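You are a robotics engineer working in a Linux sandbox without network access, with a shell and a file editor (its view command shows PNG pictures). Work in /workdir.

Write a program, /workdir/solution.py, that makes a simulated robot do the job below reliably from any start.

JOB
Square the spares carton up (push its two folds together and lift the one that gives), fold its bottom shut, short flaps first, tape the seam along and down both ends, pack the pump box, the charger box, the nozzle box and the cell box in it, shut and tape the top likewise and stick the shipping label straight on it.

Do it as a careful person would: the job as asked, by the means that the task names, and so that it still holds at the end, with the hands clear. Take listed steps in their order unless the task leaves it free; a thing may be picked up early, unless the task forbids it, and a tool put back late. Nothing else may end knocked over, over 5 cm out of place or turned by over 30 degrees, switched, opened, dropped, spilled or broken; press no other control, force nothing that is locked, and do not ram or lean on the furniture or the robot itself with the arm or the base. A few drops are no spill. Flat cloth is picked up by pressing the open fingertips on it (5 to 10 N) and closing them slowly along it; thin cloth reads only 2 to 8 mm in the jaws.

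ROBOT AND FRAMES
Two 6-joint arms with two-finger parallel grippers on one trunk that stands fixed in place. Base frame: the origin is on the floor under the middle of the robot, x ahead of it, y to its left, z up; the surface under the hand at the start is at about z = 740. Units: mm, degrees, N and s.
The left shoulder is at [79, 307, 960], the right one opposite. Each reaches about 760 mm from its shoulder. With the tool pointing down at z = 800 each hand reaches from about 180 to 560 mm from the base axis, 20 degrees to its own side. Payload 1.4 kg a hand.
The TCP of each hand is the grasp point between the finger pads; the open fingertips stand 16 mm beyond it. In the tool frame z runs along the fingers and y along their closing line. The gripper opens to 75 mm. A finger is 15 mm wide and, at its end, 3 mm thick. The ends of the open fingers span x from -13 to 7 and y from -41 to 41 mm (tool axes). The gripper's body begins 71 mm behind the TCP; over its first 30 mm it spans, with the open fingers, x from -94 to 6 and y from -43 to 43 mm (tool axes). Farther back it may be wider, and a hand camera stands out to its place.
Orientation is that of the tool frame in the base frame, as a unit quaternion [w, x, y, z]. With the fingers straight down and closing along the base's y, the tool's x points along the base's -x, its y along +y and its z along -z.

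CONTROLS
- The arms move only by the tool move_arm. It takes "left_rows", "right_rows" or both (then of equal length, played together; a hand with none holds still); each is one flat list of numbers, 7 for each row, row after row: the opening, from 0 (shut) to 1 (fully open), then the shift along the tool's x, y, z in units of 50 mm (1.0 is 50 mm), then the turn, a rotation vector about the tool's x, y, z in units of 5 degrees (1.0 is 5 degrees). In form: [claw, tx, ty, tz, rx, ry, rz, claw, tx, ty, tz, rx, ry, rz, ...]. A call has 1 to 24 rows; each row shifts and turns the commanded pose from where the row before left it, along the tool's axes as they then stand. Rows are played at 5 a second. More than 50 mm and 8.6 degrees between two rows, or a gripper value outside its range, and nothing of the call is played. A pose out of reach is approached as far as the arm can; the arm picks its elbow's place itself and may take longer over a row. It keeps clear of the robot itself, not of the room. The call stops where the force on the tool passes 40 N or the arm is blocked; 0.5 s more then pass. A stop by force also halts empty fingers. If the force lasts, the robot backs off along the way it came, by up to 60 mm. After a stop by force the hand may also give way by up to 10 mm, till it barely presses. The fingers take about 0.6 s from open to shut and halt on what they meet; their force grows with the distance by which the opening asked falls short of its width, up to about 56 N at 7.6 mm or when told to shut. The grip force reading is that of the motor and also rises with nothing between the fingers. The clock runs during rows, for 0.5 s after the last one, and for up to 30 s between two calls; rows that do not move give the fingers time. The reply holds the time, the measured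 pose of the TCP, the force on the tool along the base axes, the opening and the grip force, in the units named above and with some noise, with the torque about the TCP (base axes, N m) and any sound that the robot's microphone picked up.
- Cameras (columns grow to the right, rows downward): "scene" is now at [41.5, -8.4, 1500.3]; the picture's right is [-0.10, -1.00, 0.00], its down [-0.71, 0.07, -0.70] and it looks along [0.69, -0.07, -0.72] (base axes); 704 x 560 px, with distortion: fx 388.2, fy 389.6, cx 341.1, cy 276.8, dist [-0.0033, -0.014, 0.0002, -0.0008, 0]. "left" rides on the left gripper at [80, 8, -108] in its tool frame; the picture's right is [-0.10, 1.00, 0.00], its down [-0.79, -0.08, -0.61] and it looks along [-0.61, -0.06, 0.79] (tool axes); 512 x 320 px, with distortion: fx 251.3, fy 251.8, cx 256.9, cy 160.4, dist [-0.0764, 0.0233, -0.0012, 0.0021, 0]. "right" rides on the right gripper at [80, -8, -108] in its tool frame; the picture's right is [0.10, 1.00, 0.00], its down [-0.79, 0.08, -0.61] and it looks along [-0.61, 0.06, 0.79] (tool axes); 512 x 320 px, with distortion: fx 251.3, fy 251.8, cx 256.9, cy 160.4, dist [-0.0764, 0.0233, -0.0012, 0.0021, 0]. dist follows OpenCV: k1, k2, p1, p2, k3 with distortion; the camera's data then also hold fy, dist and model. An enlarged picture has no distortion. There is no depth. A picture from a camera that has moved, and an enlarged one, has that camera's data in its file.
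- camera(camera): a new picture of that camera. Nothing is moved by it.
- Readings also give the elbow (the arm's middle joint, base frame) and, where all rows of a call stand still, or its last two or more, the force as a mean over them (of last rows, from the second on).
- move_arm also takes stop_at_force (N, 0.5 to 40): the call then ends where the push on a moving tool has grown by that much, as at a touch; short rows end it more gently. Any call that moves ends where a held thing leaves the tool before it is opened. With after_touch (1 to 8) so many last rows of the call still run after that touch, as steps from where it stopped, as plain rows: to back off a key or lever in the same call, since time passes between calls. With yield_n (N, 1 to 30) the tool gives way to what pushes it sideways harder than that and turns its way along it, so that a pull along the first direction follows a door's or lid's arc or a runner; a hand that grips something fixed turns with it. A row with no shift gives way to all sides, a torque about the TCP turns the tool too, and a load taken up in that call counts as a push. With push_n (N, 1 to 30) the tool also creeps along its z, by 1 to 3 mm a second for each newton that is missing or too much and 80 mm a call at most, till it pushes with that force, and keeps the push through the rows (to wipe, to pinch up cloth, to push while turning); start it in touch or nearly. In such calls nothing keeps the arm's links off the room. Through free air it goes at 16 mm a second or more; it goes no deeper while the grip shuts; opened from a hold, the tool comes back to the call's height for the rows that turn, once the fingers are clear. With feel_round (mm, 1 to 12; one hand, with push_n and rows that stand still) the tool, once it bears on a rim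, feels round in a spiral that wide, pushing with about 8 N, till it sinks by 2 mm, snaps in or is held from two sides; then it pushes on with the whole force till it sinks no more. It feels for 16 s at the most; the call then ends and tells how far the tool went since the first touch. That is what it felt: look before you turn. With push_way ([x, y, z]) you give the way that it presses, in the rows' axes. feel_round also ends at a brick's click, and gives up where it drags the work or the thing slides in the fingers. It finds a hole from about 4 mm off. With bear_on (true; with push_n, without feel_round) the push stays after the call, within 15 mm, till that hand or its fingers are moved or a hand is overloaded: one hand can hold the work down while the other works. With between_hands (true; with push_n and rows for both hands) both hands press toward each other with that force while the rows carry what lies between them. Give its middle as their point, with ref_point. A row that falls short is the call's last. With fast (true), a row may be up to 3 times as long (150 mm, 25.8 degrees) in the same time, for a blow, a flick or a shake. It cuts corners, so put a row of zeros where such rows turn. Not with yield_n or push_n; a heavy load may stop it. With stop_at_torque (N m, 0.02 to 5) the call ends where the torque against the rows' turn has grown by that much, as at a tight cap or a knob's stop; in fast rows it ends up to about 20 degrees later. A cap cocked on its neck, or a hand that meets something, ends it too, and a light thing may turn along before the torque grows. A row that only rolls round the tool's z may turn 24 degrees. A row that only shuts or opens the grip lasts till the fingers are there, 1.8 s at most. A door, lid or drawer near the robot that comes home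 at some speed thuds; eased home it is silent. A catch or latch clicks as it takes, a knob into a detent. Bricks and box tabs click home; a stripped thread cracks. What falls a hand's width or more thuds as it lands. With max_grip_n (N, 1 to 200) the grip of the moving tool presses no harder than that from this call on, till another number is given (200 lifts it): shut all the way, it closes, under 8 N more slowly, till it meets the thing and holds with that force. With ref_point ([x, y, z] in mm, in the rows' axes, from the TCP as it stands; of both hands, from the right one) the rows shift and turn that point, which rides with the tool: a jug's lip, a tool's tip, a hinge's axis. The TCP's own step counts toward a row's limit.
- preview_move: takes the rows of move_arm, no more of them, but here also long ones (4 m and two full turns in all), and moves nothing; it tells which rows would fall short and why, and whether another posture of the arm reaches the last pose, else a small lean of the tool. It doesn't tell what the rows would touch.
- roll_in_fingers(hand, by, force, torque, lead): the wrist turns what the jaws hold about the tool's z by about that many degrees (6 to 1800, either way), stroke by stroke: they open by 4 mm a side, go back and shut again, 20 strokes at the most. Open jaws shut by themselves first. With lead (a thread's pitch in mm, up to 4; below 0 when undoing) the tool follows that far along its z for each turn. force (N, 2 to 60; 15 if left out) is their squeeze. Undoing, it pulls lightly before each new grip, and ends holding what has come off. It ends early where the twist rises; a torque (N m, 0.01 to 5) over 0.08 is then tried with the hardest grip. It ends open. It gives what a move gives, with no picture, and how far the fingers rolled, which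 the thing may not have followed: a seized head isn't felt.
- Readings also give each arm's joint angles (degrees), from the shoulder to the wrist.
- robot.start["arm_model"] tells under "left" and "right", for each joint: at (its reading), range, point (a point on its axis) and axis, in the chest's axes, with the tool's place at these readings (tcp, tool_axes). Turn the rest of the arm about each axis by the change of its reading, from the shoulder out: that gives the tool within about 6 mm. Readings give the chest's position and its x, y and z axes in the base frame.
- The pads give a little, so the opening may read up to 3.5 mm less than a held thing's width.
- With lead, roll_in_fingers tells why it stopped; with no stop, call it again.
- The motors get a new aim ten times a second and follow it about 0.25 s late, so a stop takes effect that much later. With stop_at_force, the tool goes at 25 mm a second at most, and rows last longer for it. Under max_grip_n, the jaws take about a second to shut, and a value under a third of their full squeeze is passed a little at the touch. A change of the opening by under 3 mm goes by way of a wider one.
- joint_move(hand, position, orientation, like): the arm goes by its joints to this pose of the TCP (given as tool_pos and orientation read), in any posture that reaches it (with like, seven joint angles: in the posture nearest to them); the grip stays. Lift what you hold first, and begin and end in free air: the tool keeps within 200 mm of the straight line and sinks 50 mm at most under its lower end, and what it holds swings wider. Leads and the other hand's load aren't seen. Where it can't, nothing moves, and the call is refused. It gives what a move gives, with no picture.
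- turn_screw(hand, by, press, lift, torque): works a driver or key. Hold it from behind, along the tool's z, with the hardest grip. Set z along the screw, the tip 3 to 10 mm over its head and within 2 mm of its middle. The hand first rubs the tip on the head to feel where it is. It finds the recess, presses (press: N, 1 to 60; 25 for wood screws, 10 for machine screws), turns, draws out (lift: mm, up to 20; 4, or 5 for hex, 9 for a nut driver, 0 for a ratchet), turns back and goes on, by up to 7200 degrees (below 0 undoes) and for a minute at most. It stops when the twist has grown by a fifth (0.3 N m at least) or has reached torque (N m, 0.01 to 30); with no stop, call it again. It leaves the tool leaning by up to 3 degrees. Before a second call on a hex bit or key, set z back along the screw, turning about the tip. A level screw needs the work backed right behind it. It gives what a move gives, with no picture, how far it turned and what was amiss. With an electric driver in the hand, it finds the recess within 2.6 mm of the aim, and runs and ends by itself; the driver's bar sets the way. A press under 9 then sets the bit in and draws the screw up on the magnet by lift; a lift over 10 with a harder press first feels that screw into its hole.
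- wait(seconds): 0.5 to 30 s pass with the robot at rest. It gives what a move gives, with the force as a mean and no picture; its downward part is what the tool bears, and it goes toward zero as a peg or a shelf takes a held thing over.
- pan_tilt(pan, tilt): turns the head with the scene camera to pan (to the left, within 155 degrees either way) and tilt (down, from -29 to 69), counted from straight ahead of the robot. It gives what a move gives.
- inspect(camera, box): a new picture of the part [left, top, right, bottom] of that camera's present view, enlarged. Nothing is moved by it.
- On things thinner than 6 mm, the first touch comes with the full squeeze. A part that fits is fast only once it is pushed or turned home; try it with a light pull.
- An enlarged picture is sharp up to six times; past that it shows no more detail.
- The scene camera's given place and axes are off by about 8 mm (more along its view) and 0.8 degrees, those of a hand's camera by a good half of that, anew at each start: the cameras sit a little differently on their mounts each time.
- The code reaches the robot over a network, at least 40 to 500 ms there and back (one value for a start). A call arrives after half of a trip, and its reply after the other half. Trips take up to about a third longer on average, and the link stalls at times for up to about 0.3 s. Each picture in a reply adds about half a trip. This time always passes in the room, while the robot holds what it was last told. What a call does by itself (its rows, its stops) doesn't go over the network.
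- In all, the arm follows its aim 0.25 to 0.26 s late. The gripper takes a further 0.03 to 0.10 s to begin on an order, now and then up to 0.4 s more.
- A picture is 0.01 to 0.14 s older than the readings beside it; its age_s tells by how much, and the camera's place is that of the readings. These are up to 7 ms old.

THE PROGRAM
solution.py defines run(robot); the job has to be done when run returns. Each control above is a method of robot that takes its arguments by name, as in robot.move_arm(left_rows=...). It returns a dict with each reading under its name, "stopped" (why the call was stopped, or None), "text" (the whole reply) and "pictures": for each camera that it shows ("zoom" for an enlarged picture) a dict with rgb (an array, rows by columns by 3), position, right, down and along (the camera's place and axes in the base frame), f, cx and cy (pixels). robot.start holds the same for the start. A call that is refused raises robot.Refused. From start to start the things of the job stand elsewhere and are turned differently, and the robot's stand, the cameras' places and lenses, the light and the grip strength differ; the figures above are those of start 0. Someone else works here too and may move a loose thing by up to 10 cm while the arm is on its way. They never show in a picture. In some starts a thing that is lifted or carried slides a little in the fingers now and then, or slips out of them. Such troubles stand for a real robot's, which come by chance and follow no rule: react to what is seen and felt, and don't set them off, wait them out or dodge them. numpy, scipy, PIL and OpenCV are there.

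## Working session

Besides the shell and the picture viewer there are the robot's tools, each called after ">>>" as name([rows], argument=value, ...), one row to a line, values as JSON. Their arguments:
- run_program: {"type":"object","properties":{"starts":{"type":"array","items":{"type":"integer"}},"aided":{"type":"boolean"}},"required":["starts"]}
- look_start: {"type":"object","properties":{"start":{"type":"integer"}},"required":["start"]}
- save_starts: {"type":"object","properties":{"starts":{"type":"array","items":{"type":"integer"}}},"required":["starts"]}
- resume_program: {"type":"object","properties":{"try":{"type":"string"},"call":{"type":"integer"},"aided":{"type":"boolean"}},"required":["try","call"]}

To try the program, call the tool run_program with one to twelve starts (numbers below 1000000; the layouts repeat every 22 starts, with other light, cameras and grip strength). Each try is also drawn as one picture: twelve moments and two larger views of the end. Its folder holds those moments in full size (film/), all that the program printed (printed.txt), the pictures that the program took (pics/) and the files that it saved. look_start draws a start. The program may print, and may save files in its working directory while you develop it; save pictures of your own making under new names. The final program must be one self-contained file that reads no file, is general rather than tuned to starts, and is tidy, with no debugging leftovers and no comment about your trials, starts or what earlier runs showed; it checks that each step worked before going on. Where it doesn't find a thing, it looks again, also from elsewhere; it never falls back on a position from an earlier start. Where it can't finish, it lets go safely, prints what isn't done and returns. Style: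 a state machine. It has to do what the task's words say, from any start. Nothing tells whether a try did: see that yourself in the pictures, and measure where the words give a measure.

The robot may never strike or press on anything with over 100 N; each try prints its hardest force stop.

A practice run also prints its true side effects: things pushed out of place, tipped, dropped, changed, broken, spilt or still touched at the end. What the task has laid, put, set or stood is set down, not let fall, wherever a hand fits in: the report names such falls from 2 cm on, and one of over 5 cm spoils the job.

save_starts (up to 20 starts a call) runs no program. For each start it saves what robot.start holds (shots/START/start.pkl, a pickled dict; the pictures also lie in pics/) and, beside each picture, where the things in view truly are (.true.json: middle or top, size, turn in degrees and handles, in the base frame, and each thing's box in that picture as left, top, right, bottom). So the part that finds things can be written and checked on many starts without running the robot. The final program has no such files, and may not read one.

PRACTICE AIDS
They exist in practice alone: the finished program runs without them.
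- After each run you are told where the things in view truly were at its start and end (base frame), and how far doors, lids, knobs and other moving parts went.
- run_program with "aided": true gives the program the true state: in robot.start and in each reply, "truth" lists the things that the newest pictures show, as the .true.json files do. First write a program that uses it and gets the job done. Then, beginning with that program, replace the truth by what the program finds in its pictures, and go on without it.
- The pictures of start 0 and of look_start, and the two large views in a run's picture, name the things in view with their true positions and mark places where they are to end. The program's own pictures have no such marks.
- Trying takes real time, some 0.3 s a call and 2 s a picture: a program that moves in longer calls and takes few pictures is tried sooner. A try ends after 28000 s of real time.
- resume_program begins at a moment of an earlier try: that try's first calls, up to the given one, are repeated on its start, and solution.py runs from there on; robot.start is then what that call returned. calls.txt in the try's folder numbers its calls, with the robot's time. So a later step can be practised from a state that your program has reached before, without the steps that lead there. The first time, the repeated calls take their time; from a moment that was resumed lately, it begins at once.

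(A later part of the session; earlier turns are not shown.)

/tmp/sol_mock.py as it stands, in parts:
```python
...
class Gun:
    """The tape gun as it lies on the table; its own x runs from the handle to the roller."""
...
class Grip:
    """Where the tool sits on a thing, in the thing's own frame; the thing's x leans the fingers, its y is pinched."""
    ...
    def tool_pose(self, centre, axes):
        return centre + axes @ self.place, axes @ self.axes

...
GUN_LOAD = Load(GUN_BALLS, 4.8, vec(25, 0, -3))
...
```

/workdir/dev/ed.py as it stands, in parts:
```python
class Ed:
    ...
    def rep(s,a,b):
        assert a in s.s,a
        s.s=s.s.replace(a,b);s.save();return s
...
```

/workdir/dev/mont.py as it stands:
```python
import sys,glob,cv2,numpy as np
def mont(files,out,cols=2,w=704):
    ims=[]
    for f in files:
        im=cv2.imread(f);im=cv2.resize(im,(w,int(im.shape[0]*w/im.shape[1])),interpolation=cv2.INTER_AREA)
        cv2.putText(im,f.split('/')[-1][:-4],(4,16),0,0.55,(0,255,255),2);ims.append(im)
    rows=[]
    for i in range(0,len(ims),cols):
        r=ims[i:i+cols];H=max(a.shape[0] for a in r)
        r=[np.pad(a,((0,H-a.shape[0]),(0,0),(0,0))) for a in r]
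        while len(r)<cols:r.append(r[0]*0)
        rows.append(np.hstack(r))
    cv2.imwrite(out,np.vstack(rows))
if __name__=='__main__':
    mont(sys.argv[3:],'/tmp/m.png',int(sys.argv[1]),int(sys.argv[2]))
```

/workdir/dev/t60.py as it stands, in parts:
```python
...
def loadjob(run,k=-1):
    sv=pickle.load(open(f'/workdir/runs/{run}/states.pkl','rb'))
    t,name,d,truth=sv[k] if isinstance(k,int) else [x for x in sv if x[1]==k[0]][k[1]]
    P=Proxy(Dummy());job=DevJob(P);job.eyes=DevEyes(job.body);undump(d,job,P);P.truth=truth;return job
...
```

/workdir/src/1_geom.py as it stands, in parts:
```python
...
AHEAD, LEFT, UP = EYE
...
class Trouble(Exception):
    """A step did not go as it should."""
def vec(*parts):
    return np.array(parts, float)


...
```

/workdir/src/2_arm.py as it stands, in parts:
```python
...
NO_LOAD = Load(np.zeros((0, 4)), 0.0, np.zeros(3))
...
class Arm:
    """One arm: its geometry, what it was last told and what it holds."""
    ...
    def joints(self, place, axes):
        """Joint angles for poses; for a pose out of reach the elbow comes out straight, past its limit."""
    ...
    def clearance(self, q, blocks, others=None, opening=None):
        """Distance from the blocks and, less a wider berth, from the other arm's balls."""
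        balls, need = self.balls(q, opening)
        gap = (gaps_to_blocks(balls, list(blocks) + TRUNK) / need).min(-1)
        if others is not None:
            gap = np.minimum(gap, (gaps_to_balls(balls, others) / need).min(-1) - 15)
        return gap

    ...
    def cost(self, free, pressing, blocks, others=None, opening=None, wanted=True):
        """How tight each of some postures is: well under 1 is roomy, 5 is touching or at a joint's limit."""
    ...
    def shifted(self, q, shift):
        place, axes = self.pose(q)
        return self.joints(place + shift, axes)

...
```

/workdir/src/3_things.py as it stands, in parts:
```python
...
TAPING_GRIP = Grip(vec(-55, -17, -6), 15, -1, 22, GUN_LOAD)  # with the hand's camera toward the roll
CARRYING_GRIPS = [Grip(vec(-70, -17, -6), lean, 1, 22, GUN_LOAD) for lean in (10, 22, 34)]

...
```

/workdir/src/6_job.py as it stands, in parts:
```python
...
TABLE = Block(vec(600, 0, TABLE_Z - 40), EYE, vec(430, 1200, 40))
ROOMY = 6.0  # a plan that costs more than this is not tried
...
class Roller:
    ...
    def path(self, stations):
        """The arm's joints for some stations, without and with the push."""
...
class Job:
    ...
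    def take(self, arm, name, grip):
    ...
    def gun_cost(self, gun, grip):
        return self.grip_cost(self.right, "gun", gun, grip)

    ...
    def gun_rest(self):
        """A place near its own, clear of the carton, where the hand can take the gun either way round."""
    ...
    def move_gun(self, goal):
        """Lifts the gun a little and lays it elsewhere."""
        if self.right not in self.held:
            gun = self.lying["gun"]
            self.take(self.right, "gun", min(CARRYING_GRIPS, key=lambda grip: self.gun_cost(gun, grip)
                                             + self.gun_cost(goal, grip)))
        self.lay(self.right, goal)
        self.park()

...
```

```bash
cd /workdir; export OMP_NUM_THREADS=1 OPENBLAS_NUM_THREADS=1; cat > dev/t75.py <<'E'
exec(open('/workdir/dev/t60.py').read().split("\nif __name__=='__main__':\n    job")[0])
import glob,builtins,re
print=builtins.print
R=Arm('right')
for g in ((674,-640,11),(684,-645,11),(682,-558,12)):
  gun=Gun(*g);print(g)
  for px in (-70,-85,-100,-115,-130):
    o=[]
    for lean,z in ((40,-6),(46,-6),(50,-6),(54,-3),(58,0),(62,3)):
        gr=Grip(vec(px,-17,z),lean,1,22,GUN_LOAD);R.load=NO_LOAD
        q=R.joints(*gr.tool_pose(gun.centre,gun.axes));both=np.array([q,R.shifted(q,UP*50)])
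        c=R.cost(both,both,[TABLE],opening=48).max()
        o.append(('%4.1f'%c if c<99 else '  - ')+'(%3.0f,%3.0f)'%(q[2],R.clearance(q,[TABLE],opening=48)))
    print(px,' '.join(o))
E
python3 dev/t75.py; cat dev/hooks.py | head -120
```

```text
(674, -640, 11)
-70   - ( 14, 39)   - ( 14, 26)   - ( 14, 17)   - ( 14, 10)   - ( 26,  3)  8.6( 38, -4)
-85   - ( 14, 40)   - ( 14, 26)   - ( 14, 17)   - ( 24, 10)  3.4( 37,  3)  8.5( 45, -4)
-100   - ( 14, 40)   - ( 14, 26)   - ( 21, 17)  1.4( 36, 10)  3.2( 45,  3)  8.5( 51, -4)
-115   - ( 14, 40)   - ( 14, 27)  1.0( 35, 17)  1.2( 44, 10)  3.2( 50,  3)  8.5( 56, -4)
-130   - ( 14, 41)  2.9( 33, 27)  0.5( 43, 17)  1.2( 50, 10)  3.2( 55,  3)  8.5( 60, -4)
(684, -645, 11)
-70   - ( 14, 39)   - ( 14, 26)   - ( 14, 17)   - ( 14, 10)   - ( 14,  3)   - ( 20, -4)
-85   - ( 14, 39)   - ( 14, 26)   - ( 14, 17)   - ( 14, 10)   - ( 19,  3)  8.8( 35, -4)
-100   - ( 14, 40)   - ( 14, 26)   - ( 14, 17)   - ( 14, 10)  3.6( 34,  3)  8.5( 43, -4)
-115   - ( 14, 40)   - ( 14, 26)   - ( 14, 17)  1.8( 33, 10)  3.2( 42,  3)  8.5( 49, -4)
-130   - ( 14, 40)   - ( 14, 27)  3.4( 31, 17)  1.3( 41, 10)  3.2( 48,  3)  8.5( 54, -4)
(682, -558, 12)
-70   - ( 21, 41)  0.1( 44, 27)  0.4( 52, 17)  1.2( 59, 10)  3.2( 64,  3)  8.5( 68, -4)
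-85  0.8( 38, 41)  0.1( 52, 27)  0.4( 58, 17)  1.2( 64, 10)  3.2( 69,  3)  8.5( 73, -4)
-100  0.1( 47, 41)  0.1( 58, 27)  0.4( 64, 17)  1.2( 69, 10)  3.2( 73,  3)  8.5( 77, -4)
-115  0.0( 53, 41)  0.1( 63, 27)  0.4( 68, 17)  1.2( 73, 10)  3.2( 77,  3)  8.5( 80, -4)
-130  0.0( 59, 41)  0.1( 68, 27)  0.4( 72, 17)  1.2( 77, 10)  3.2( 80,  3)  8.5( 84, -4)
# ================= DEV HOOKS
import pickle, time, builtins
LOG=[]
def print(*a,**k):
    if not LOG: LOG.append(open('log.txt','w'))
    builtins.print(*a,**k,file=LOG[0],flush=True)
    t=' '.join(map(str,a))
    if len(a)==1 and not k and t[:1] not in ' +-T' and '(' not in t[:4] or t.startswith(('The ','Not done')): builtins.print(int(NOW[0]),t[:70])
NOW=[0]
np.set_printoptions(precision=1,suppress=True,linewidth=190)
class Proxy:
    def __init__(s,r): s.r=r;s.start=r.start;s.Refused=r.Refused;s.truth={};s.t=r.start.get('t',0);s.n=0;s.last=r.start;s.eat(r.start)
    def eat(s,x):
        s.t=NOW[0]=x.get('t',s.t);s.last=x
        if 'truth' in x:
            T=x['truth'];T=T['things'] if isinstance(T,dict) else T
            s.fresh=set()
            for t in T: s.truth[t['name']]=dict(t,at=s.t)
        if x.get('stopped'): print('  !! stop',s.t,x['stopped'][:75],x.get('left_contact_force'),x.get('right_contact_force'))
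        for l in x.get('text','').split('\n'):
            if 'out of reach' in l: print('  !!',l[:200])
        return x
    def __getattr__(s,k):
        f=getattr(s.r,k)
        def g(**kw): s.n+=1;return s.eat(f(**kw))
        return g
def dump(o,seen):
    if isinstance(o,(Proxy,)): return ('@proxy',)
    if isinstance(o,View): return None
    if o is NO_LOAD: return ('@noload',)
    if o is TAPING_GRIP: return ('@tg',)
    if isinstance(o,Grip) and o in CARRYING_GRIPS: return ('@cg',CARRYING_GRIPS.index(o))
    if isinstance(o,Arm) and id(o) in seen: return ('@arm',o.name)
    if isinstance(o,Body) and id(o) in seen: return ('@body',)
    if isinstance(o,tuple) and hasattr(o,'_fields'): return ('@nt',type(o).__name__,[dump(v,seen) for v in o])
    if isinstance(o,Counter): return o
    if isinstance(o,dict): return ('@dict',[(dump(k,seen),dump(v,seen)) for k,v in o.items()])
    if isinstance(o,(list,tuple)): return ('@'+type(o).__name__,[dump(v,seen) for v in o])
    if type(o).__module__==Job.__module__ and hasattr(o,'__dict__'):
        seen.add(id(o));return ('@obj',type(o).__name__,{k:dump(v,seen) for k,v in o.__dict__.items()})
    return o
def undump(o,job,proxy):
    if not(isinstance(o,tuple) and o and isinstance(o[0],str) and o[0][0]=='@'): return o
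    u=lambda v:undump(v,job,proxy);k=o[0]
    if k=='@proxy': return proxy
    if k=='@noload': return NO_LOAD
    if k=='@tg': return TAPING_GRIP
    if k=='@cg': return CARRYING_GRIPS[o[1]]
    if k=='@arm': return getattr(job.body,o[1])
    if k=='@body': return job.body
    if k=='@nt': return globals()[o[1]](*map(u,o[2]))
    if k=='@dict': return {u(a):u(b) for a,b in o[1]}
    if k=='@list': return [u(v) for v in o[1]]
    if k=='@tuple': return tuple(u(v) for v in o[1])
    C=globals()[o[1]]
    x={'Job':job,'DevJob':job,'Body':job.body,'Eyes':job.eyes,'DevEyes':job.eyes}.get(o[1]) or (getattr(job.body,o[2]['name']) if o[1]=='Arm' else C.__new__(C))
    for a,b in o[2].items(): setattr(x,a,u(b))
    return x
def tval(P,n):
    t=P.truth.get(n);return t
def true_carton(P,guess):
    t={k[14:]:v for k,v in P.truth.items() if k.startswith('spares carton') and 'centre' in v};c=lambda n:vec(*t[n]['centre'])
    if isinstance(guess,Tube):
        w=max((k for k in t if k.endswith('wall')),key=lambda k:t[k]['at']);ang=t[w]['now'] if 'back' not in w else 180-t[w]['now']
        if guess.shut:
            f=t[''];yaw=guess.yaw+wrap(f['yaw']+90-guess.yaw,90);return Tube(*c('')[:2],yaw,90,True)
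        if '' in t: return Tube(*c('')[:2],t['']['yaw']+90,ang)
        k=Tube(0,0,heading(c('left top flap')-c('left bottom flap')),ang)
        return Tube(*(c('back wall')-k.slope()*2*HALF_WIDTH)[:2],k.yaw,ang)
    up='top' if not guess.stilts else 'bottom';new=max(v['at'] for v in t.values())
    if t['']['at']<new-0.01: print('   (front wall is old)')
    yaw=guess.yaw+wrap(t['']['yaw']+90-guess.yaw,180);ex=yawed(yaw)[:,0];m=1 if (c('')-guess.centre)@ex<0 else -1
    C=c('')+ex*m*HALF_WIDTH;names={'left':'left','right':'right','front':'near' if m>0 else 'far','back':'far' if m>0 else 'near'}
    fl=dict(guess.flaps)
    for k,n in names.items():
        if f'{k} {up} flap' in t: fl[n]=t[f'{k} {up} flap']['now']
    return Carton(*C[:2],yaw,guess.stilts,fl)
def cstr(c):
    if isinstance(c,Tube): return 'tube %s yaw %.1f ang %.1f'%(c.foot[:2],c.yaw,c.angle)
    return 'carton %s yaw %.1f '%(c.centre[:2],c.yaw)+' '.join('%s %.0f'%(k[0],v) for k,v in c.flaps.items())
def brief(P):
    t={k[14:]:v for k,v in P.truth.items() if k.startswith('spares carton') and 'centre' in v}
    if not t: return ''
    new=max(v['at'] for v in t.values());t={k:v for k,v in t.items() if v['at']==new}
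    s=' '.join('%s=%g'%(''.join(w[0] for w in k.split()),v['now']) for k,v in sorted(t.items()) if 'now' in v and abs(v['now'])>2.5 and k not in('back wall','right wall'))
    f=t.get('');return (('%s y%g t%g '%(f['centre'],f['yaw'],f['tilt'])) if f else '')+s+(' (old)' if new<P.t-0.01 else '')
def cs(c): return np.r_[c.foot[:2],c.yaw,c.angle] if isinstance(c,Tube) else np.r_[c.centre[:2],c.yaw,list(c.flaps.values())]
class DevEyes(Eyes):
    def tr(s,n):
        P=s.body.robot;t=P.truth.get(n);return t if t and t['at']>=P.t-0.01 else None
    def err(s,n,c,yaw,dy=0,per=180):
        t=s.tr(n);return '%s(%.0f %.0f %.0f%s)'%(n[:3],*(c[:2]-vec(*t['centre'][:2])),wrap(yaw-t['yaw']-dy,per),' TILT%g'%t['tilt'] if t.get('tilt') else '') if t else '%s[%.0f %.0f %.0f]'%(n[:3],*c[:2],yaw)
    def view(s,*a,**k):
        v=Eyes.view(s,*a,**k);s.dev_view=v;return v
    def table(s):
        r=Eyes.table(s);print('  table',vec(*r[0]),r[1].ravel(),end=' ');return r
    def label(s,g): l=Eyes.label(s,g);print(s.err('shipping label',l.centre,heading(l.axes[:,0]),90,360),end=' ');return l
    def stuck_label(s,c):
        l=Eyes.stuck_label(s,c);print('  label',(l.centre-c.top)@c.axes,'%.1f'%wrap(heading(l.axes[:,0])-c.yaw-90,180),s.err('shipping label',l.centre,heading(l.axes[:,0]),90));return l
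    def gun(s,g): r=Eyes.gun(s,g);print(s.err('red tape gun',r.centre,r.yaw,0,360),end=' ');return r
    def box(s,n,g,but=()): r=Eyes.box(s,n,g,but);print(s.err(n+' box',r.centre,heading(r.axes[:,0])),end='\n' if n=='cell' else ' ');return r
    def packed_box(s,n,g,c):
        r=Eyes.packed_box(s,n,g,c);print('  packed',r and s.err(n+' box',r.centre,heading(r.axes[:,0])));return r
    def told(s,g,c):
        try: e='err %s'%(cs(c)-cs(true_carton(s.body.robot,g or c))).round().astype(int)
        except Exception: e=''
        print('  see',cstr(c),e,end='\n' if g else ' ')
        if LOOKS: pickle.dump((dump(g,set()),dump(c,set()),dict(s.body.robot.truth),s.mount,s.tone,s.body.robot.last['pictures']['zoom'],s.dev_view.clear.astype(np.uint8)),open('see_%06.1f.pkl'%s.body.robot.t,'wb'))
        return c
    def carton(s,g,loose=()): return s.told(g,Eyes.carton(s,g,loose))
    def tube(s,g): return s.told(g,Eyes.tube(s,g))
    def sight(s,arm,on_table=False):
        p=arm.tip();ok=Eyes.sight(s,arm,on_table);d=np.linalg.norm(arm.tip()-p);print(('T' if on_table else '+') if ok else '-',end='%.1f'%d if d>.5 else '');return ok
    def taped(s,c):
        r=Eyes.taped(s,c);v=s.dev_view;print('  tape',100*np.array([v.share(v.blue,[p-c.across*52,p+c.across*52])-v.share(v.blue,[p]) for p in c.seam_patches()]));return r
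    def missing(s,things):
        r=Eyes.missing(s,things)
        if r: print('  missing',r)
        return r
    def calibrate(s):
```

```bash
cd /workdir; export OMP_NUM_THREADS=1 OPENBLAS_NUM_THREADS=1; python3 - <<'E'
import sys;sys.path.insert(0,'dev')
from ed import Ed
e=Ed('src/3_things.py')
e.rep('''CARRYING_GRIPS = [Grip(vec(-70, -17, -6), lean, 1, 22, GUN_LOAD) for lean in (10, 22, 34)]''',
'''CARRYING_GRIPS = [Grip(vec(x, -17, -5), lean, 1, 22, GUN_LOAD)  # each reaches farther than the one before
                  for x, lean in ((-70, 10), (-70, 22), (-70, 34), (-70, 46), (-95, 50), (-122, 52))]''')
E
cat dev/ed.py; python3 dev/build.py; cat > dev/t76.py <<'E'
exec(open('/workdir/dev/t60.py').read().split("\nif __name__=='__main__':\n    job")[0])
import glob,builtins,re
print=builtins.print
for run in ('095_start9','095_start5','095_start19','095_start4','095_start16'):
    job=loadjob(run,('fetch_gun',0));gun=job.lying['gun'];rest=job.gun_rest()
    print(run,gun.centre[:2],gun.yaw,rest.centre[:2],rest.yaw,job.gun_cost(rest,TAPING_GRIP))
    for g in (gun,rest): print('   ',np.array([min(99,job.gun_cost(g,grip)) for grip in CARRYING_GRIPS]))
E
python3 dev/t76.py
```

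```text
class Ed:
    def __init__(s,p): s.p='/workdir/'+p;s.s=open(s.p).read()
    def rep(s,a,b):
        assert a in s.s,a
        s.s=s.s.replace(a,b);s.save();return s
    def cut(s,a,b,new):
        i=s.s.index(a);j=s.s.index(b,i);s.s=s.s[:i]+new+s.s[j:];s.save();return s
    def save(s): open(s.p,'w').write(s.s)
095_start9 [ 674.3 -639.6] 11.020113374776727 [ 560.3 -568.3] 30 0.14764376194005374
    [99.  99.  99.  99.  99.   0.8]
    [99.  99.   0.   0.1  0.4  0.8]
095_start5 [ 676.1 -553.8] 13.4234602904071 [ 565.8 -509.9] 40 0.08146145391028406
    [99.  99.  99.   0.2  0.4  0.8]
    [99.  99.   0.   0.1  0.4  0.8]
095_start19 [ 476.  -605.3] 11.28015993816234 [ 482.  -633.9] 30 0.013732385067625107
    [0.  0.  0.  0.1 0.4 0.8]
    [0.2 0.  0.  0.1 0.4 0.8]
095_start4 [ 417.9 -632.3] 0.0 [ 438.4 -568.8] 30 0.016953072815456265
    [0.  0.  0.  0.1 0.4 0.4]
    [0.  0.  0.  0.1 0.4 0.8]
095_start16 [ 547.6 -599.9] 11.774858889825897 [ 493.4 -603.2] 30 0.02508855585108183
    [99.   0.   0.   0.1  0.4  0.8]
    [3.3 0.  0.  0.1 0.4 0.8]
```

```bash
cd /workdir; export OMP_NUM_THREADS=1 OPENBLAS_NUM_THREADS=1; python3 - <<'E'
import sys;sys.path.insert(0,'dev')
from ed import Ed
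e=Ed('src/6_job.py')
e.rep('''            gun = self.lying["gun"]
            self.take(self.right, "gun", min(CARRYING_GRIPS, key=lambda grip: self.gun_cost(gun, grip)
                                             + self.gun_cost(goal, grip)))
''','''            costs = [self.gun_cost(self.lying["gun"], grip) + self.gun_cost(goal, grip) for grip in CARRYING_GRIPS]
            if min(costs) > 2 * ROOMY:
                self.lost.add("gun")
                raise Trouble("the gun is out of reach")
            self.take(self.right, "gun", CARRYING_GRIPS[np.argmin(costs)])
''')
E
python3 dev/build.py at=095_start9:fetch_gun:0 UNTIL=lay_down VERBOSE=grip,load; grep -n "== fetch_gun" -A200 runs/095_start19/log.txt | cut -c1-220 | head -70
```

```text
resume 095_start9 call 448 905.7 905.7
85:== fetch_gun 871
86:red(-19 1 1) == fetch_gun 902
87-red(-19 2 1) == tape 917
88-  see carton [ 381.6 -199.2] yaw 33.2 l 93 r 90 f 52 n 51 err [-17   1  -1  -3  -2  -1  -1]
89-  !! stop 928.7 stopped in row 7 (right hand): the arm was blocked; the commanded pose is n [-0.2, 0.1, 0.3] [0.1, -0.2, -2.2]
90-  gun seen-model roller [3.  3.5 1.5] rot [0.8 0.6 1.6] true-seen [13.3 -4.3 -1.7]
91-  plan hold l 0.03 (-56,54)-(-56,54)
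92-  see carton [ 379.9 -199.9] yaw 33.2 l 93 r 90 f 90 n 90 err [-18   1  -1  -3  -2   1   0]
93-    roll -160 -50 -25 0 0 | 26 -189 -20 | F [-5.2  1.5 -6.4] sh 0 0 0 | ao -6 6 -6  [326.0, -249.0, 876.0] y-5
94-tape: the gun is held up
95-== put_gun_down 978
96-== check_tape 992
97-  see carton [ 380.6 -198.9] yaw 33.3 l 93 r 90 f 51 n 52 err [-17   1  -1  -3  -2  -1  -1]
98-  tape [-1.  -0.9 -0.8 -1.  -1. ]
99-the seam is not taped all along
100-== fold_long 992
101-  see carton [ 380.5 -198.7] yaw 33.2 l 93 r 90 f 52 n 52 err [-17   1  -1  -3  -2  -1  -2]
102:== fetch_gun 992
103-red(-19 2 2) == tape 1013
104-  see carton [ 380.6 -198.8] yaw 33.4 l 93 r 90 f 51 n 52 err [-17   1  -1  -3  -2  -1  -2]
105-  !! stop 1024.7 stopped in row 7 (right hand): the arm was blocked; the commanded pose is n [-0.6, -0.5, -0.3] [0.5, -1.4, -2.2]
106-  !! stop 1026.7 stopped in row 3 (right hand): the arm was blocked; the commanded pose is n [0.2, -0.3, 0.4] [-0.5, -0.1, -2.7]
107-tape: stopped in row 3 (right hand): the arm was blocked; the commanded pose is now the measured one
108-  !! stop 1030.5 stopped in row 8 (right hand): the arm was blocked; the commanded pose is n [0.3, -0.2, 0.5] [0.2, 0.8, -3.6]
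109-  !! stop 1033.0 stopped in row 6 (right hand): the arm was blocked; the commanded pose is n [0.1, -0.4, 0.3] [1.1, -0.2, -2.6]
110-the right arm did not come clear: stopped in row 6 (right hand): the arm was blocked; the commanded pose is now the measured one
111-== put_gun_down 1033
112-  !! right hand out of reach, approached as far as the arm can: row 23 (row 23: the arm is stretched; short by 17.0 mm and 3.0 degrees)
113-put_gun_down: a pose was out of reach
114-  !! stop 1042.5 stopped (right hand): the force on the tool passed its limit at 40 N (the r [0.2, 0.4, 0.2] [-9.8, 10.2, -7.3]
115-== put_gun_down 1047
116-== check_tape 1062
117-  see carton [ 380.  -197.6] yaw 33.4 l 93 r 90 f 52 n 52 err [-17   1  -1  -3  -2  -1  -1]
118-  tape [-1.  -0.8 -0.8 -1.  -1. ]
119-the seam is not taped all along
120-== fold_long 1062
121-  see carton [ 380.3 -197.9] yaw 33.7 l 93 r 90 f 52 n 52 err [-17   1   0  -3  -2  -1  -2]
122:== fetch_gun 1062
123-red(-19 3 2) fetch_gun: the gun is not between the fingers
124:== fetch_gun 1089
125-  missing ['gun']
126-red(-21 4 1) red(-22 4 1)   !! stop 1097.4 stopped in row 23 (right hand): the force on the tool passed its limit at 4 [0.9, -0.8, -1.5] [-1.3, 1.4, 0.4]
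127-  !! stop 1099.3 stopped in row 4 (right hand): the force on the tool passed its limit at 40 [-0.4, -0.4, -0.7] [-6.6, 6.8, -1.6]
128-fetch_gun: stopped in row 4 (right hand): the force on the tool passed its limit at 40 N (the readings are from after the stop); the commanded pose is now the measured one
129-  !! stop 1100.3 stopped (right hand): the force on the tool passed its limit at 40 N (the r [0.5, -1.0, 0.1] [8.6, -11.3, -3.5]
130:== fetch_gun 1107
131-red(-22 4 1)   !! stop 1114.5 stopped in row 23 (right hand): the force on the tool passed its limit at 4 [-1.1, -0.1, -0.5] [-6.0, 8.3, -0.9]
132-  !! stop 1116.3 stopped in row 3 (right hand): the force on the tool passed its limit at 40 [0.3, -0.1, -0.6] [-0.4, 0.8, -0.3]
133-fetch_gun: stopped in row 3 (right hand): the force on the tool passed its limit at 40 N (the readings are from after the stop); the commanded pose is now the measured one
134-  !! stop 1117.5 stopped (right hand): the force on the tool passed its limit at 40 N (the r [-0.2, 0.8, 0.6] [7.9, -10.2, -1.5]
135:== fetch_gun 1124
136-red(-22 4 1)   !! stop 1131.4 stopped in row 21 (right hand): the force on the tool passed its limit at 4 [-0.1, -1.7, -0.3] [-7.4, 8.7, -0.7]
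137-  !! stop 1135.2 stopped in row 2 (right hand): the force on the tool passed its limit at 40 [0.7, 0.4, 0.1] [5.0, -5.9, -0.6]
138-  !! right hand out of reach, approached as far as the arm can: row 2 (row 2: the arm can't take that pose from this posture; short by 5.0 mm and 0.0 degrees)
139-  !! stop 1136.9 stopped in row 5 (right hand): the force on the tool passed its limit at 40 [0.8, 0.1, -0.6] [4.1, -5.6, -0.2]
140-fetch_gun: stopped in row 5 (right hand): the force on the tool passed its limit at 40 N (the readings are from after the stop); the commanded pose is now the measured one
141-HALT
```

>>> resume_program(try="095_start9", call=448, aided=true)

```text
start 9: the program ran to its end; ended at 1119 s after 95 calls; force stops 0; side effects: none; picture: runs/096_start9/film.png
truly, at the start (base frame, mm): pump box middle [515.0, -22.0, 757.0], turned -8.0 degrees; spares carton inside top [454.0, -201.0, 828.0], turned -95.0 degrees; charger box middle [648.0, -14.0, 757.0], turned 31.0 degrees; nozzle box middle [414.0, 59.0, 754.0], turned -49.0 degrees; cell box middle [587.0, 92.0, 751.0], turned -128.0 degrees; shipping label middle [773.0, 66.0, 815.0], turned -94.0 degrees; spares carton front bottom flap middle [405.0, -197.0, 742.0], turned to 0.0 degrees (shut 90.0, open 0.0); spares carton left bottom flap middle [412.0, -162.0, 749.0], turned to 0.0 degrees (shut 90.0, open 0.0); folded teal t-shirt middle [407.0, 346.0, 769.0], turned -89.0 degrees; spares carton back bottom flap middle [390.0, -366.0, 752.0], turned to 0.0 degrees (shut 90.0, open 0.0); folded teal t-shirt middle [415.0, 337.0, 749.0], turned -91.0 degrees; spares carton left wall middle [502.0, -170.0, 749.0], turned to 2.0 degrees (shut 90.0, open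 0.0); spares carton back wall middle [484.0, -374.0, 752.0], turned to 178.0 degrees (shut 90.0, open 0.0); spares carton left top flap middle [591.0, -178.0, 749.0], turned to 0.0 degrees (shut 90.0, open 0.0); spares carton front top flap middle [592.0, -213.0, 742.0], turned to 0.0 degrees (shut 90.0, open 0.0); spares carton back top flap middle [577.0, -383.0, 752.0], turned to 0.0 degrees (shut 90.0, open 0.0)
truly, at the end (base frame, mm): spares carton middle [390.0, -209.0, 876.0], turned -53.0 degrees; pump box middle [500.0, 118.0, 757.0], turned 0.0 degrees; spares carton inside top [459.0, -157.0, 921.0], turned -53.0 degrees; charger box middle [659.0, 8.0, 757.0], turned 29.0 degrees; nozzle box middle [414.0, 59.0, 754.0], turned -49.0 degrees; cell box middle [587.0, 92.0, 751.0], turned -128.0 degrees; shipping label middle [773.0, 66.0, 815.0], turned -94.0 degrees
truly, parts that move: spares carton front bottom flap turns from 90 (shut) to 0 (open) degrees: 0 at the start, 0 to 90.3 on the way, 90.2 at the end; spares carton left bottom flap turns from 90 (shut) to 0 (open) degrees: 0 at the start, 0 to 150.6 on the way, 90.7 at the end; spares carton back bottom flap turns from 90 (shut) to 0 (open) degrees: 0 at the start, 0 to 90.4 on the way, 90.3 at the end; spares carton left wall turns from 90 (shut) to 0 (open) degrees: 2 at the start, 2 to 135 on the way, 87.8 at the end; spares carton back wall turns from 90 (shut) to 0 (open) degrees: 178 at the start, 45 to 178 on the way, 92.2 at the end; spares carton left top flap turns from 90 (shut) to 0 (open) degrees: 0 at the start, 0 to 2.2 on the way, 1 at the end; spares carton front top flap turns from 90 (shut) to 0 (open) degrees: 0 at the start, -0.5 to 4.4 on the way, 1.7 at the end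; spares carton back top flap turns from 90 (shut) to 0 (open) degrees: 0 at the start, -0.1 to 8.8 on the way, 1.9 at the end
```

```bash
cd /workdir; ls runs/095_start19/film; ls -v runs/095_start19/pics/*.png | tail -22 | tr '\n' ' '; grep -n "" runs/095_start19/calls.txt | awk '$2>915 && $2<982' | cut -c1-120 | head -40; head -12 runs/095_start19/log.txt | cut -c1-330
```

```text
00_0s.png
01_33s.png
02_82s.png
03_126s.png
04_180s.png
05_250s.png
06_387s.png
07_534s.png
08_669s.png
09_791s.png
10_977s.png
11_1137s.png
runs/095_start19/pics/542_zoom.png runs/095_start19/pics/548_zoom.png runs/095_start19/pics/549_zoom.png runs/095_start19/pics/557_zoom.png runs/095_start19/pics/563_zoom.png runs/095_start19/pics/565_zoom.png runs/095_start19/pics/570_zoom.png runs/095_start19/pics/571_zoom.png runs/095_start19/pics/572_zoom.png runs/095_start19/pics/573_zoom.png runs/095_start19/pics/574_zoom.png runs/095_start19/pics/575_zoom.png runs/095_start19/pics/576_zoom.png runs/095_start19/pics/578_zoom.png runs/095_start19/pics/588_zoom.png runs/095_start19/pics/589_zoom.png runs/095_start19/pics/590_zoom.png runs/095_start19/pics/596_zoom.png runs/095_start19/pics/597_zoom.png runs/095_start19/pics/603_zoom.png runs/095_start19/pics/604_zoom.png runs/095_start19/pics/607_zoom.png 445:445 917.3 s move_arm
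446:446 917.6 s inspect
447:447 918.0 s inspect
448:448 926.0 s move_arm
449:449 928.7 s move_arm
450:450 930.0 s move_arm
451:451 931.3 s wait
452:452 931.6 s inspect
453:453 938.3 s move_arm
454:454 940.7 s move_arm
455:455 941.0 s inspect
456:456 943.5 s move_arm
457:457 944.9 s move_arm
458:458 947.9 s move_arm
459:459 951.1 s move_arm
460:460 951.4 s inspect
461:461 955.1 s move_arm
462:462 956.4 s move_arm
463:463 957.4 s joint_move
464:464 958.4 s joint_move
465:465 960.9 s move_arm
466:466 966.5 s move_arm
467:467 968.5 s move_arm
468:468 970.9 s move_arm
469:469 976.8 s move_arm
470:470 978.0 s move_arm
471:471 978.3 s inspect
472:472 980.5 s move_arm
473:473 980.9 s inspect
== start 0
== survey 7
  table [ 583.8 -262.4    0.8] [ 247.8 -710.4  583.8  183.6] shi(-12 11 0)   see tube [ 424.1 -186.3] yaw 0.5 ang 0.0 err [-1 14  0 -2] red(-2 33 1) pum(-3 7 1) cha(-10 11 0) noz(-5 10 2) cel(-4 9 1)
== calibrate_in_air 10
++++++++++0.8+0.9++++++0.7+++++4.1+++0.7+2.7+2.4+ cal 23 [  0.1   0.3 -28.9   0.    1.    0.3]
== survey 179
  table [ 578.4 -285.1   -0.1] [ 230.4 -745.1  578.4  180.9] shi(-13 0 -1)   see tube [ 411.5 -199. ] yaw -0.4 ang 0.4 err [-13   1   0  -2]
red(-14 3 1) pum(-13 3 -1) cha(-14 1 -0) noz(-13 2 0) cel(-13 2 -0)
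== calibrate_on_table 179
T-TTTT0.8TTT cal 30 [ -0.8  -0.4 -30.4  -0.2   1.2   0.3] [-6.5  2.  -2.5] [ 0.  -0.2] [ 0.2  0.2  0.2  1.4 -0.  -2.1] [22.9 -3.7 -3. ] [ 0.1 -0. ] [-0.2  0.6  0.4 10.2 -1.2 -0.9]
== survey 330
  table [ 573.5 -285.8   -0. ] [ 225.5 -747.8  573.5  180.2] shi(-18 -2 -0)   see tube [ 407.7 -200.9] yaw -0.5 ang 0.4 err [-17  -1   0  -2]
```

```bash
cd /workdir; for f in runs/08[0-9]_start*/log.txt runs/09[0-5]_start*/log.txt; do l=$(grep -m1 "^T.* cal \|^-.*T.* cal " $f | sed 's/.* cal //'); [ -n "$l" ] && echo "$(echo $f | sed 's/runs.//;s/.log.txt//') $l"; done | cut -c1-200 | sort -t t -k3 -n -u; python3 dev/mont.py 2 700 runs/095_start19/pics/452_zoom.png runs/095_start19/pics/460_zoom.png runs/095_start19/film/10_977s.png runs/095_start19/film/11_1137s.png
```

```text
085_start0 35 [ 1.8 -6.1 -9.1 -0.3 -0.5  0.1] [ 6.2  2.3 -0.3] [0.5 0.2] [-0.6  0.2  0.4  2.6 -1.9  1.2] [-10.8  -0.1  -1.7] [-0.  -0.7] [ 0.5  0.5  0.2 -1.4  1.5 -1.3]
085_start1 34 [-0.7 -2.3  9.8 -0.8 -0.3  1. ] [-10.3   1.1  -1.7] [0.  0.3] [ 0.4 -0.  -0.9 -2.8 -0.8 -2. ] [ 2.6 -1.  -3.5] [-0.  -0.9] [-0.2  0.7 -0.1  0.5  0.6 -0.5]
080_start2 34 [ 0.7 -6.3 -1.7 -0.8 -1.1  0.1] [ 3.8 -0.3 -1.8] [ 0.4 -0.1] [-0.7  0.1  0.3  0.9 -1.4 -2.8] [-11.9   1.7  -0.7] [-0.1 -0.5] [-0.1  0.7 -0.1 -2.5 -0.  -1.8]
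085_start3 33 [  2.4  -7.6 -16.1  -0.1   0.2  -0.1] [-0.6  1.8 -2. ] [0.4 0.2] [-0.   0.1 -0.1  2.2 -1.2  0.8] [-0.5  0.8 -1.1] [ 0.2 -0.7] [-0.   1.3 -0.2  3.7  2.   0.5]
085_start4 32 [ 6.3 -9.7 -2.9 -0.8  0.2  0.2] [-5.2  5.3 -1.9] [ 0.  -0.1] [-0.1 -0.1  0.3 -1.5 -1.9  0.3] [ 1.6  1.2 -2.5] [-0.2 -0.5] [-0.6  0.7  0.   1.5 -0.1  0.5]
085_start5 35 [ 2.4 -1.3  5.  -0.6  0.1 -0.7] [ 3.2  3.1 -0.7] [0.5 0. ] [-0.4  0.1  0.2  1.8 -1.1 -0.4] [-5.7 -0.2 -1.7] [-0.  -0.1] [-0.   0.1  0.1 -0.  -0.1  0.6]
080_start6 34 [ 2.1 -7.8  2.7  0.2  0.5 -0.1] [-8.6  1.4 -0.7] [0.2 0.2] [ 0.3  0.  -0.2 -1.7 -1.  -0.4] [ 1.4  1.7 -1.6] [-0.  -0.6] [-0.4  0.7  0.3  1.5  0.6 -2.7]
088_start7 33 [ 4.3 -8.3 12.1 -0.1  0.4  0.3] [-7.4  6.2 -1.3] [0.3 0. ] [-0.2  0.  -0.4 -2.9 -1.4 -1.6] [-0.2  0.2 -1.2] [-0.2 -0.2] [-0.2  0.4 -0.2 -1.9 -1.3 -0.2]
088_start8 34 [-5.  -1.   2.2  0.   0.5 -0.5] [ 0.7 -2.6 -1.1] [0.3 0. ] [-0.3  0.2 -0.2 -0.6 -1.6 -1.6] [-3.1 -1.4 -0.6] [ 0.1 -0.3] [ 0.2  0.3  0.4 -1.2  1.8 -0.8]
088_start9 34 [-6.5 -6.   4.1  0.5  0.1  0.2] [-5.7 -0.4 -0.3] [0.4 0.2] [ 0.6 -0.2 -0.2 -3.7  0.4 -0.3] [-0.9 -3.9 -0.9] [ 0.1 -0.2] [ 0.4  0.7 -0.6 -1.3  2.1  3. ]
080_start10 35 [ 3.6 -1.2  6.3 -0.6  0.3  0.2] [-1.2  7.1 -0.8] [ 0.4 -0.1] [-0.5  0.2  0.1  0.3 -2.   0.8] [-0.4 -1.6 -0.3] [ 0.  -0.2] [-0.1  0.6 -0.1  1.  -0.5  3.3]
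092_start14 33 [ 3.7 -6.6  8.4  0.1 -0.2 -1. ] [ 1.2  3.3 -2.3] [0.2 0.1] [-0.   0.1  0.   1.3  0.8 -0.7] [-9.3  1.4 -0.2] [ 0.1 -0.2] [-0.3  0.7 -0.4 -0.9 -1.6  0.3]
095_start16 31 [ 1.  -5.2 -3.1 -0.2  0.1 -0. ] [ 2.8  3.7 -1. ] [ 0.4 -0.1] [-0.7  0.2  0.6  0.7 -0.7  5.5] [-6.4 -1.9  0.1] [-0.  -1.5] [ 0.6  1.4  0.6 -2.2  1.   2.3]
092_start17 35 [ 1.   3.1  3.9 -0.5 -0.3 -0.1] [6.3 2.3 0.8] [0.3 0.3] [-0.7 -0.1  0.6  1.7 -0.5  0.4] [-3.9 -1.5 -0.9] [-0.1 -0.1] [ 0.   0.5 -0.5 -0.4 -1.1 -1.7]
095_start18 36 [ 2.3 -4.8 -0.3 -0.2 -0.   0.8] [-5.   3.  -0.5] [ 0.2 -0.1] [-0.1  0.3  0.2 -1.  -1.6  0.7] [1.7 0.  0.1] [ 0.1 -0.1] [-0.1  0.5  0.5  1.   1.1 -1. ]
095_start19 30 [ -0.8  -0.4 -30.4  -0.2   1.2   0.3] [-6.5  2.  -2.5] [ 0.  -0.2] [ 0.2  0.2  0.2  1.4 -0.  -2.1] [22.9 -3.7 -3. ] [ 0.1 -0. ] [-0.2  0.6  0.4 10.2 -1.2 -0.9]
095_start20 36 [ -4.8  -0.8 -11.8  -0.6  -0.4  -0.2] [ 5.  -1.8 -0.8] [0.3 0.1] [-0.8  0.1  0.5  2.3 -0.7  0.4] [-4.  -2.7 -1.4] [ 0.  -0.2] [-0.3  0.6 -0.3  0.5 -1.3 -1.1]
080_start21 33 [ -6.6   1.4 -13.5  -0.9   0.1   0.4] [-2.7 -1.3 -3. ] [0.2 0.1] [-0.1 -0.3 -0.2 -1.   0.2  0.2] [ 6.  -5.3 -1.2] [-0.1 -0.1] [-0.4  0.4  0.   0.3 -2.1 -1.1]
080_start100 32 [-2.6  0.8 23.1 -0.4  0.2  0.6] [-6.  -2.7 -0.3] [-0.1 -0. ] [ 0.6 -0.1  0.3 -2.   1.9 -3.8] [ 2.2  0.6 -1.6] [0. 0.] [ 0.5 -0.1  0.1  0.5  1.4  1.6]
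080_start101 35 [  3.3  -0.3 -14.8  -0.8  -0.3  -0.4] [ 8.1  3.  -1.6] [ 0.7 -0. ] [-0.3  0.1  0.4  3.3 -0.9 -0.6] [-3.1 -0.3 -1.1] [-0.1 -0.3] [ 0.1  0.6 -0.2  1.3  0.1  1.2]
080_start102 34 [-0.8 -1.8  8.7 -0.4 -0.4  0. ] [ 1.1  0.3 -2.8] [0.5 0.1] [-0.2 -0.  -0.2  1.7  1.3 -0.5] [-5.2 -0.5  0. ] [ 0.1 -0.3] [ 0.1  0.8 -0.3 -0.8 -1.4 -0.3]
080_start103 31 [ 5.4  1.1 -0.6 -0.4  0.   0.2] [ 4.8  5.2 -1.9] [0.2 0.2] [-0.5  0.2 -0.1  2.8 -1.7  0.2] [-2.3 -0.2  0.8] [ 0.4 -0.2] [0.7 0.6 0.1 1.  1.6 1. ][ WARN:0@0.020] global loadsave.cpp:275 findDecoder imread_('runs/095_start19/pics/452_zoom.png'): can't open/read file: check file path/integrity
Traceback (most recent call last):
  File "/workdir/dev/mont.py", line 15, in <module>
    mont(sys.argv[3:],'/tmp/m.png',int(sys.argv[1]),int(sys.argv[2]))
    ~~~~^^^^^^^^^^^^^^^^^^^^^^^^^^^^^^^^^^^^^^^^^^^^^^^^^^^^^^^^^^^^^
  File "/workdir/dev/mont.py", line 5, in mont
    im=cv2.imread(f);im=cv2.resize(im,(w,int(im.shape[0]*w/im.shape[1])),interpolation=cv2.INTER_AREA)
                                             ^^^^^^^^
AttributeError: 'NoneType' object has no attribute 'shape'
```

View /tmp/m.png

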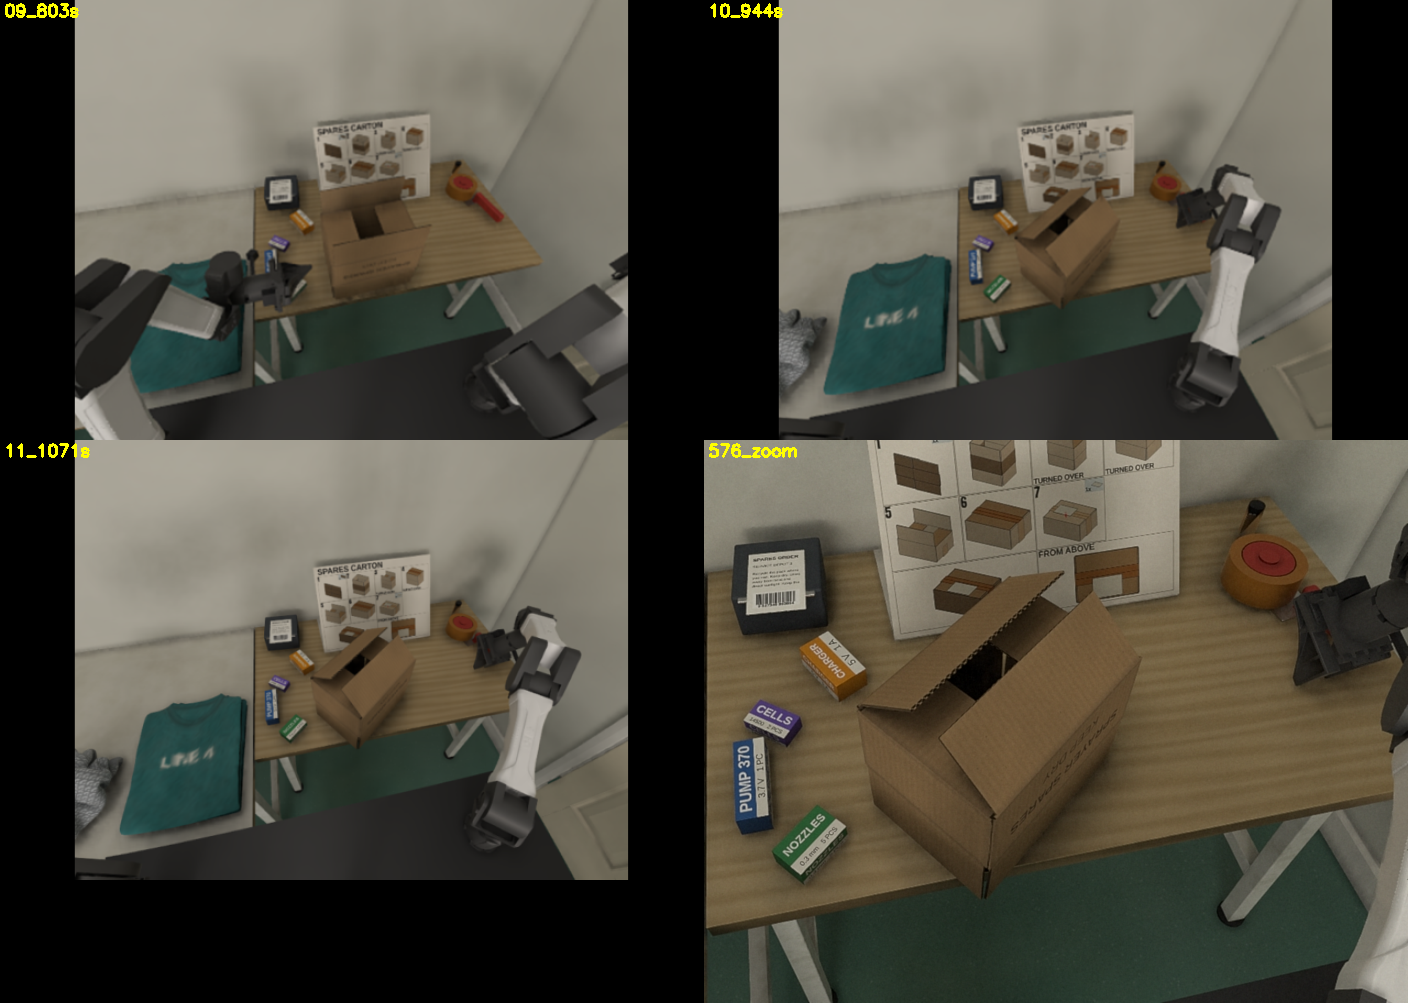

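```bash
cd /workdir; grep -n "def \|^class " src/5_eyes.py; sed -n '/def sight/,/def table/p' src/5_eyes.py
```

```text
18:class Unseen(Trouble):
22:def soft(value, middle, width):
27:def mounted(camera, mount):
32:def climb(score, start, steps, rounds=2):
43:def best_of(score, starts, steps, keep=3):
49:class View:
52:    def __init__(self, picture, mount, tone):
62:    def table_tone(self, red, blue, light):
72:    def pixels(self, points, mount=None):
77:    def on_plane(self, pixels, height):
81:    def scale(self, points):
85:    def hide(self, balls):
90:    def coloured(self, name):
96:    def brown(self):
99:    def grey(self):
102:    def white(self):
105:    def dark(self):
108:    def card(self):
113:    def filled(self, weights):
118:    def bare(self):
121:    def outline(self, solids):
129:    def cover(self, weights, solids):
133:    def share(self, weights, solids):
137:    def blobs(self, weights, height, count=4):
144:    def edge_score(self, blur):
154:        def score(sheets):
178:    def find_fingertip(self, place, axes):
189:    def find_box(self, name, floor=TABLE_Z):
196:        def score(x, y, yaw):
206:    def find_gun(self):
209:        def score(*pose):
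220:    def find_held_gun(self, centre, axes):
226:        def pose(*numbers):
230:        def score(*numbers):
239:    def find_label(self):
244:        def score(*pose):
256:    def find_leaflet(self):
260:        def strip(x, y, yaw, reach):
264:        def score(*pose):
270:    def find_table(self, x, y):
280:    def find_sheets(self, build, starts, steps, scans=()):
289:        def score(edges, *numbers):
293:        def scanned(edges, numbers):
307:    def find_tube(self, guess, wide):
313:    def find_carton(self, guess, wide, loose):
315:        def build(x, y, yaw, skew, *flaps):
327:    def find_stuck_label(self, carton):
331:        def score(*pose):
341:def poses_near(x, y, yaw, wide):
346:def solids_of(thing):
350:class Eyes:
353:    def __init__(self, body):
359:    def turn_head(self, head):
366:    def view(self, points, margin=50.0, head=HEAD, hide_loads=True):
380:    def find(self, what, guess, finder, least):
397:    def missing(self, things):
406:    def taped(self, carton):
412:    def still_there(self, label):
416:    def tube(self, guess):
419:    def carton(self, guess, loose=()):
422:    def on_table(self, what, guess, finder, least, but=(), beyond=130):
424:        def find_there(view, *_):
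431:    def gun(self, guess):
434:    def grip_on_gun(self, arm):
443:    def label(self, guess):
446:    def stuck_label(self, carton):
449:    def box(self, name, guess, but=()):
452:    def packed_box(self, name, guess, carton):
460:    def table(self):
471:    def sight(self, arm, on_table=False):
480:    def calibrate(self):
484:        def adopt(numbers):
489:        def misfit(shares):
    def sight(self, arm, on_table=False):
        """Notes where the camera sees an arm's shut fingertips."""
        self.body.wait(0.5)
        view = self.view(arm.tip()[None], 60)
        pixel, sure = view.find_fingertip(*arm.pose())
        if sure > 0.8:
            self.sightings.append((arm, arm.read, view.given, (pixel - view.centre) / view.focal, on_table))
        return sure > 0.8

    def calibrate(self):
        """Fits the camera's mount, the arms' bases and their joints' zeros to the sightings; tells how many agree."""
        spread = np.concatenate([CAMERA_DOUBT, ARM_DOUBT, ARM_DOUBT])

        def adopt(numbers):
            self.mount = numbers[:6]
            for arm, errors in zip(self.body.arms, numbers[6:].reshape(2, -1)):
                arm.correct(errors)

        def misfit(shares):
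            adopt(shares * spread)
            misses = []
            for arm, q, given, ray, on_table in self.sightings:
                place, axes = arm.pose(q)
                tip, (camera, camera_axes) = place + axes @ FINGERTIP, mounted(given, self.mount)
                local = (tip - camera) @ camera_axes
                misses += [*(local[:2] - ray * local[2]), on_table * (tip[2] - np.abs(axes[2]) @ TIP_HALF - TABLE_Z)]
            return np.concatenate([misses, 1.3 * shares])

        while True:
            fit = least_squares(misfit, np.zeros(len(spread)), loss="soft_l1", f_scale=2.0)
            misses = np.linalg.norm(misfit(fit.x)[:-len(spread)].reshape(-1, 3), axis=1)
            if misses.max() < 5:
                return len(misses)
            del self.sightings[misses.argmax()]
```

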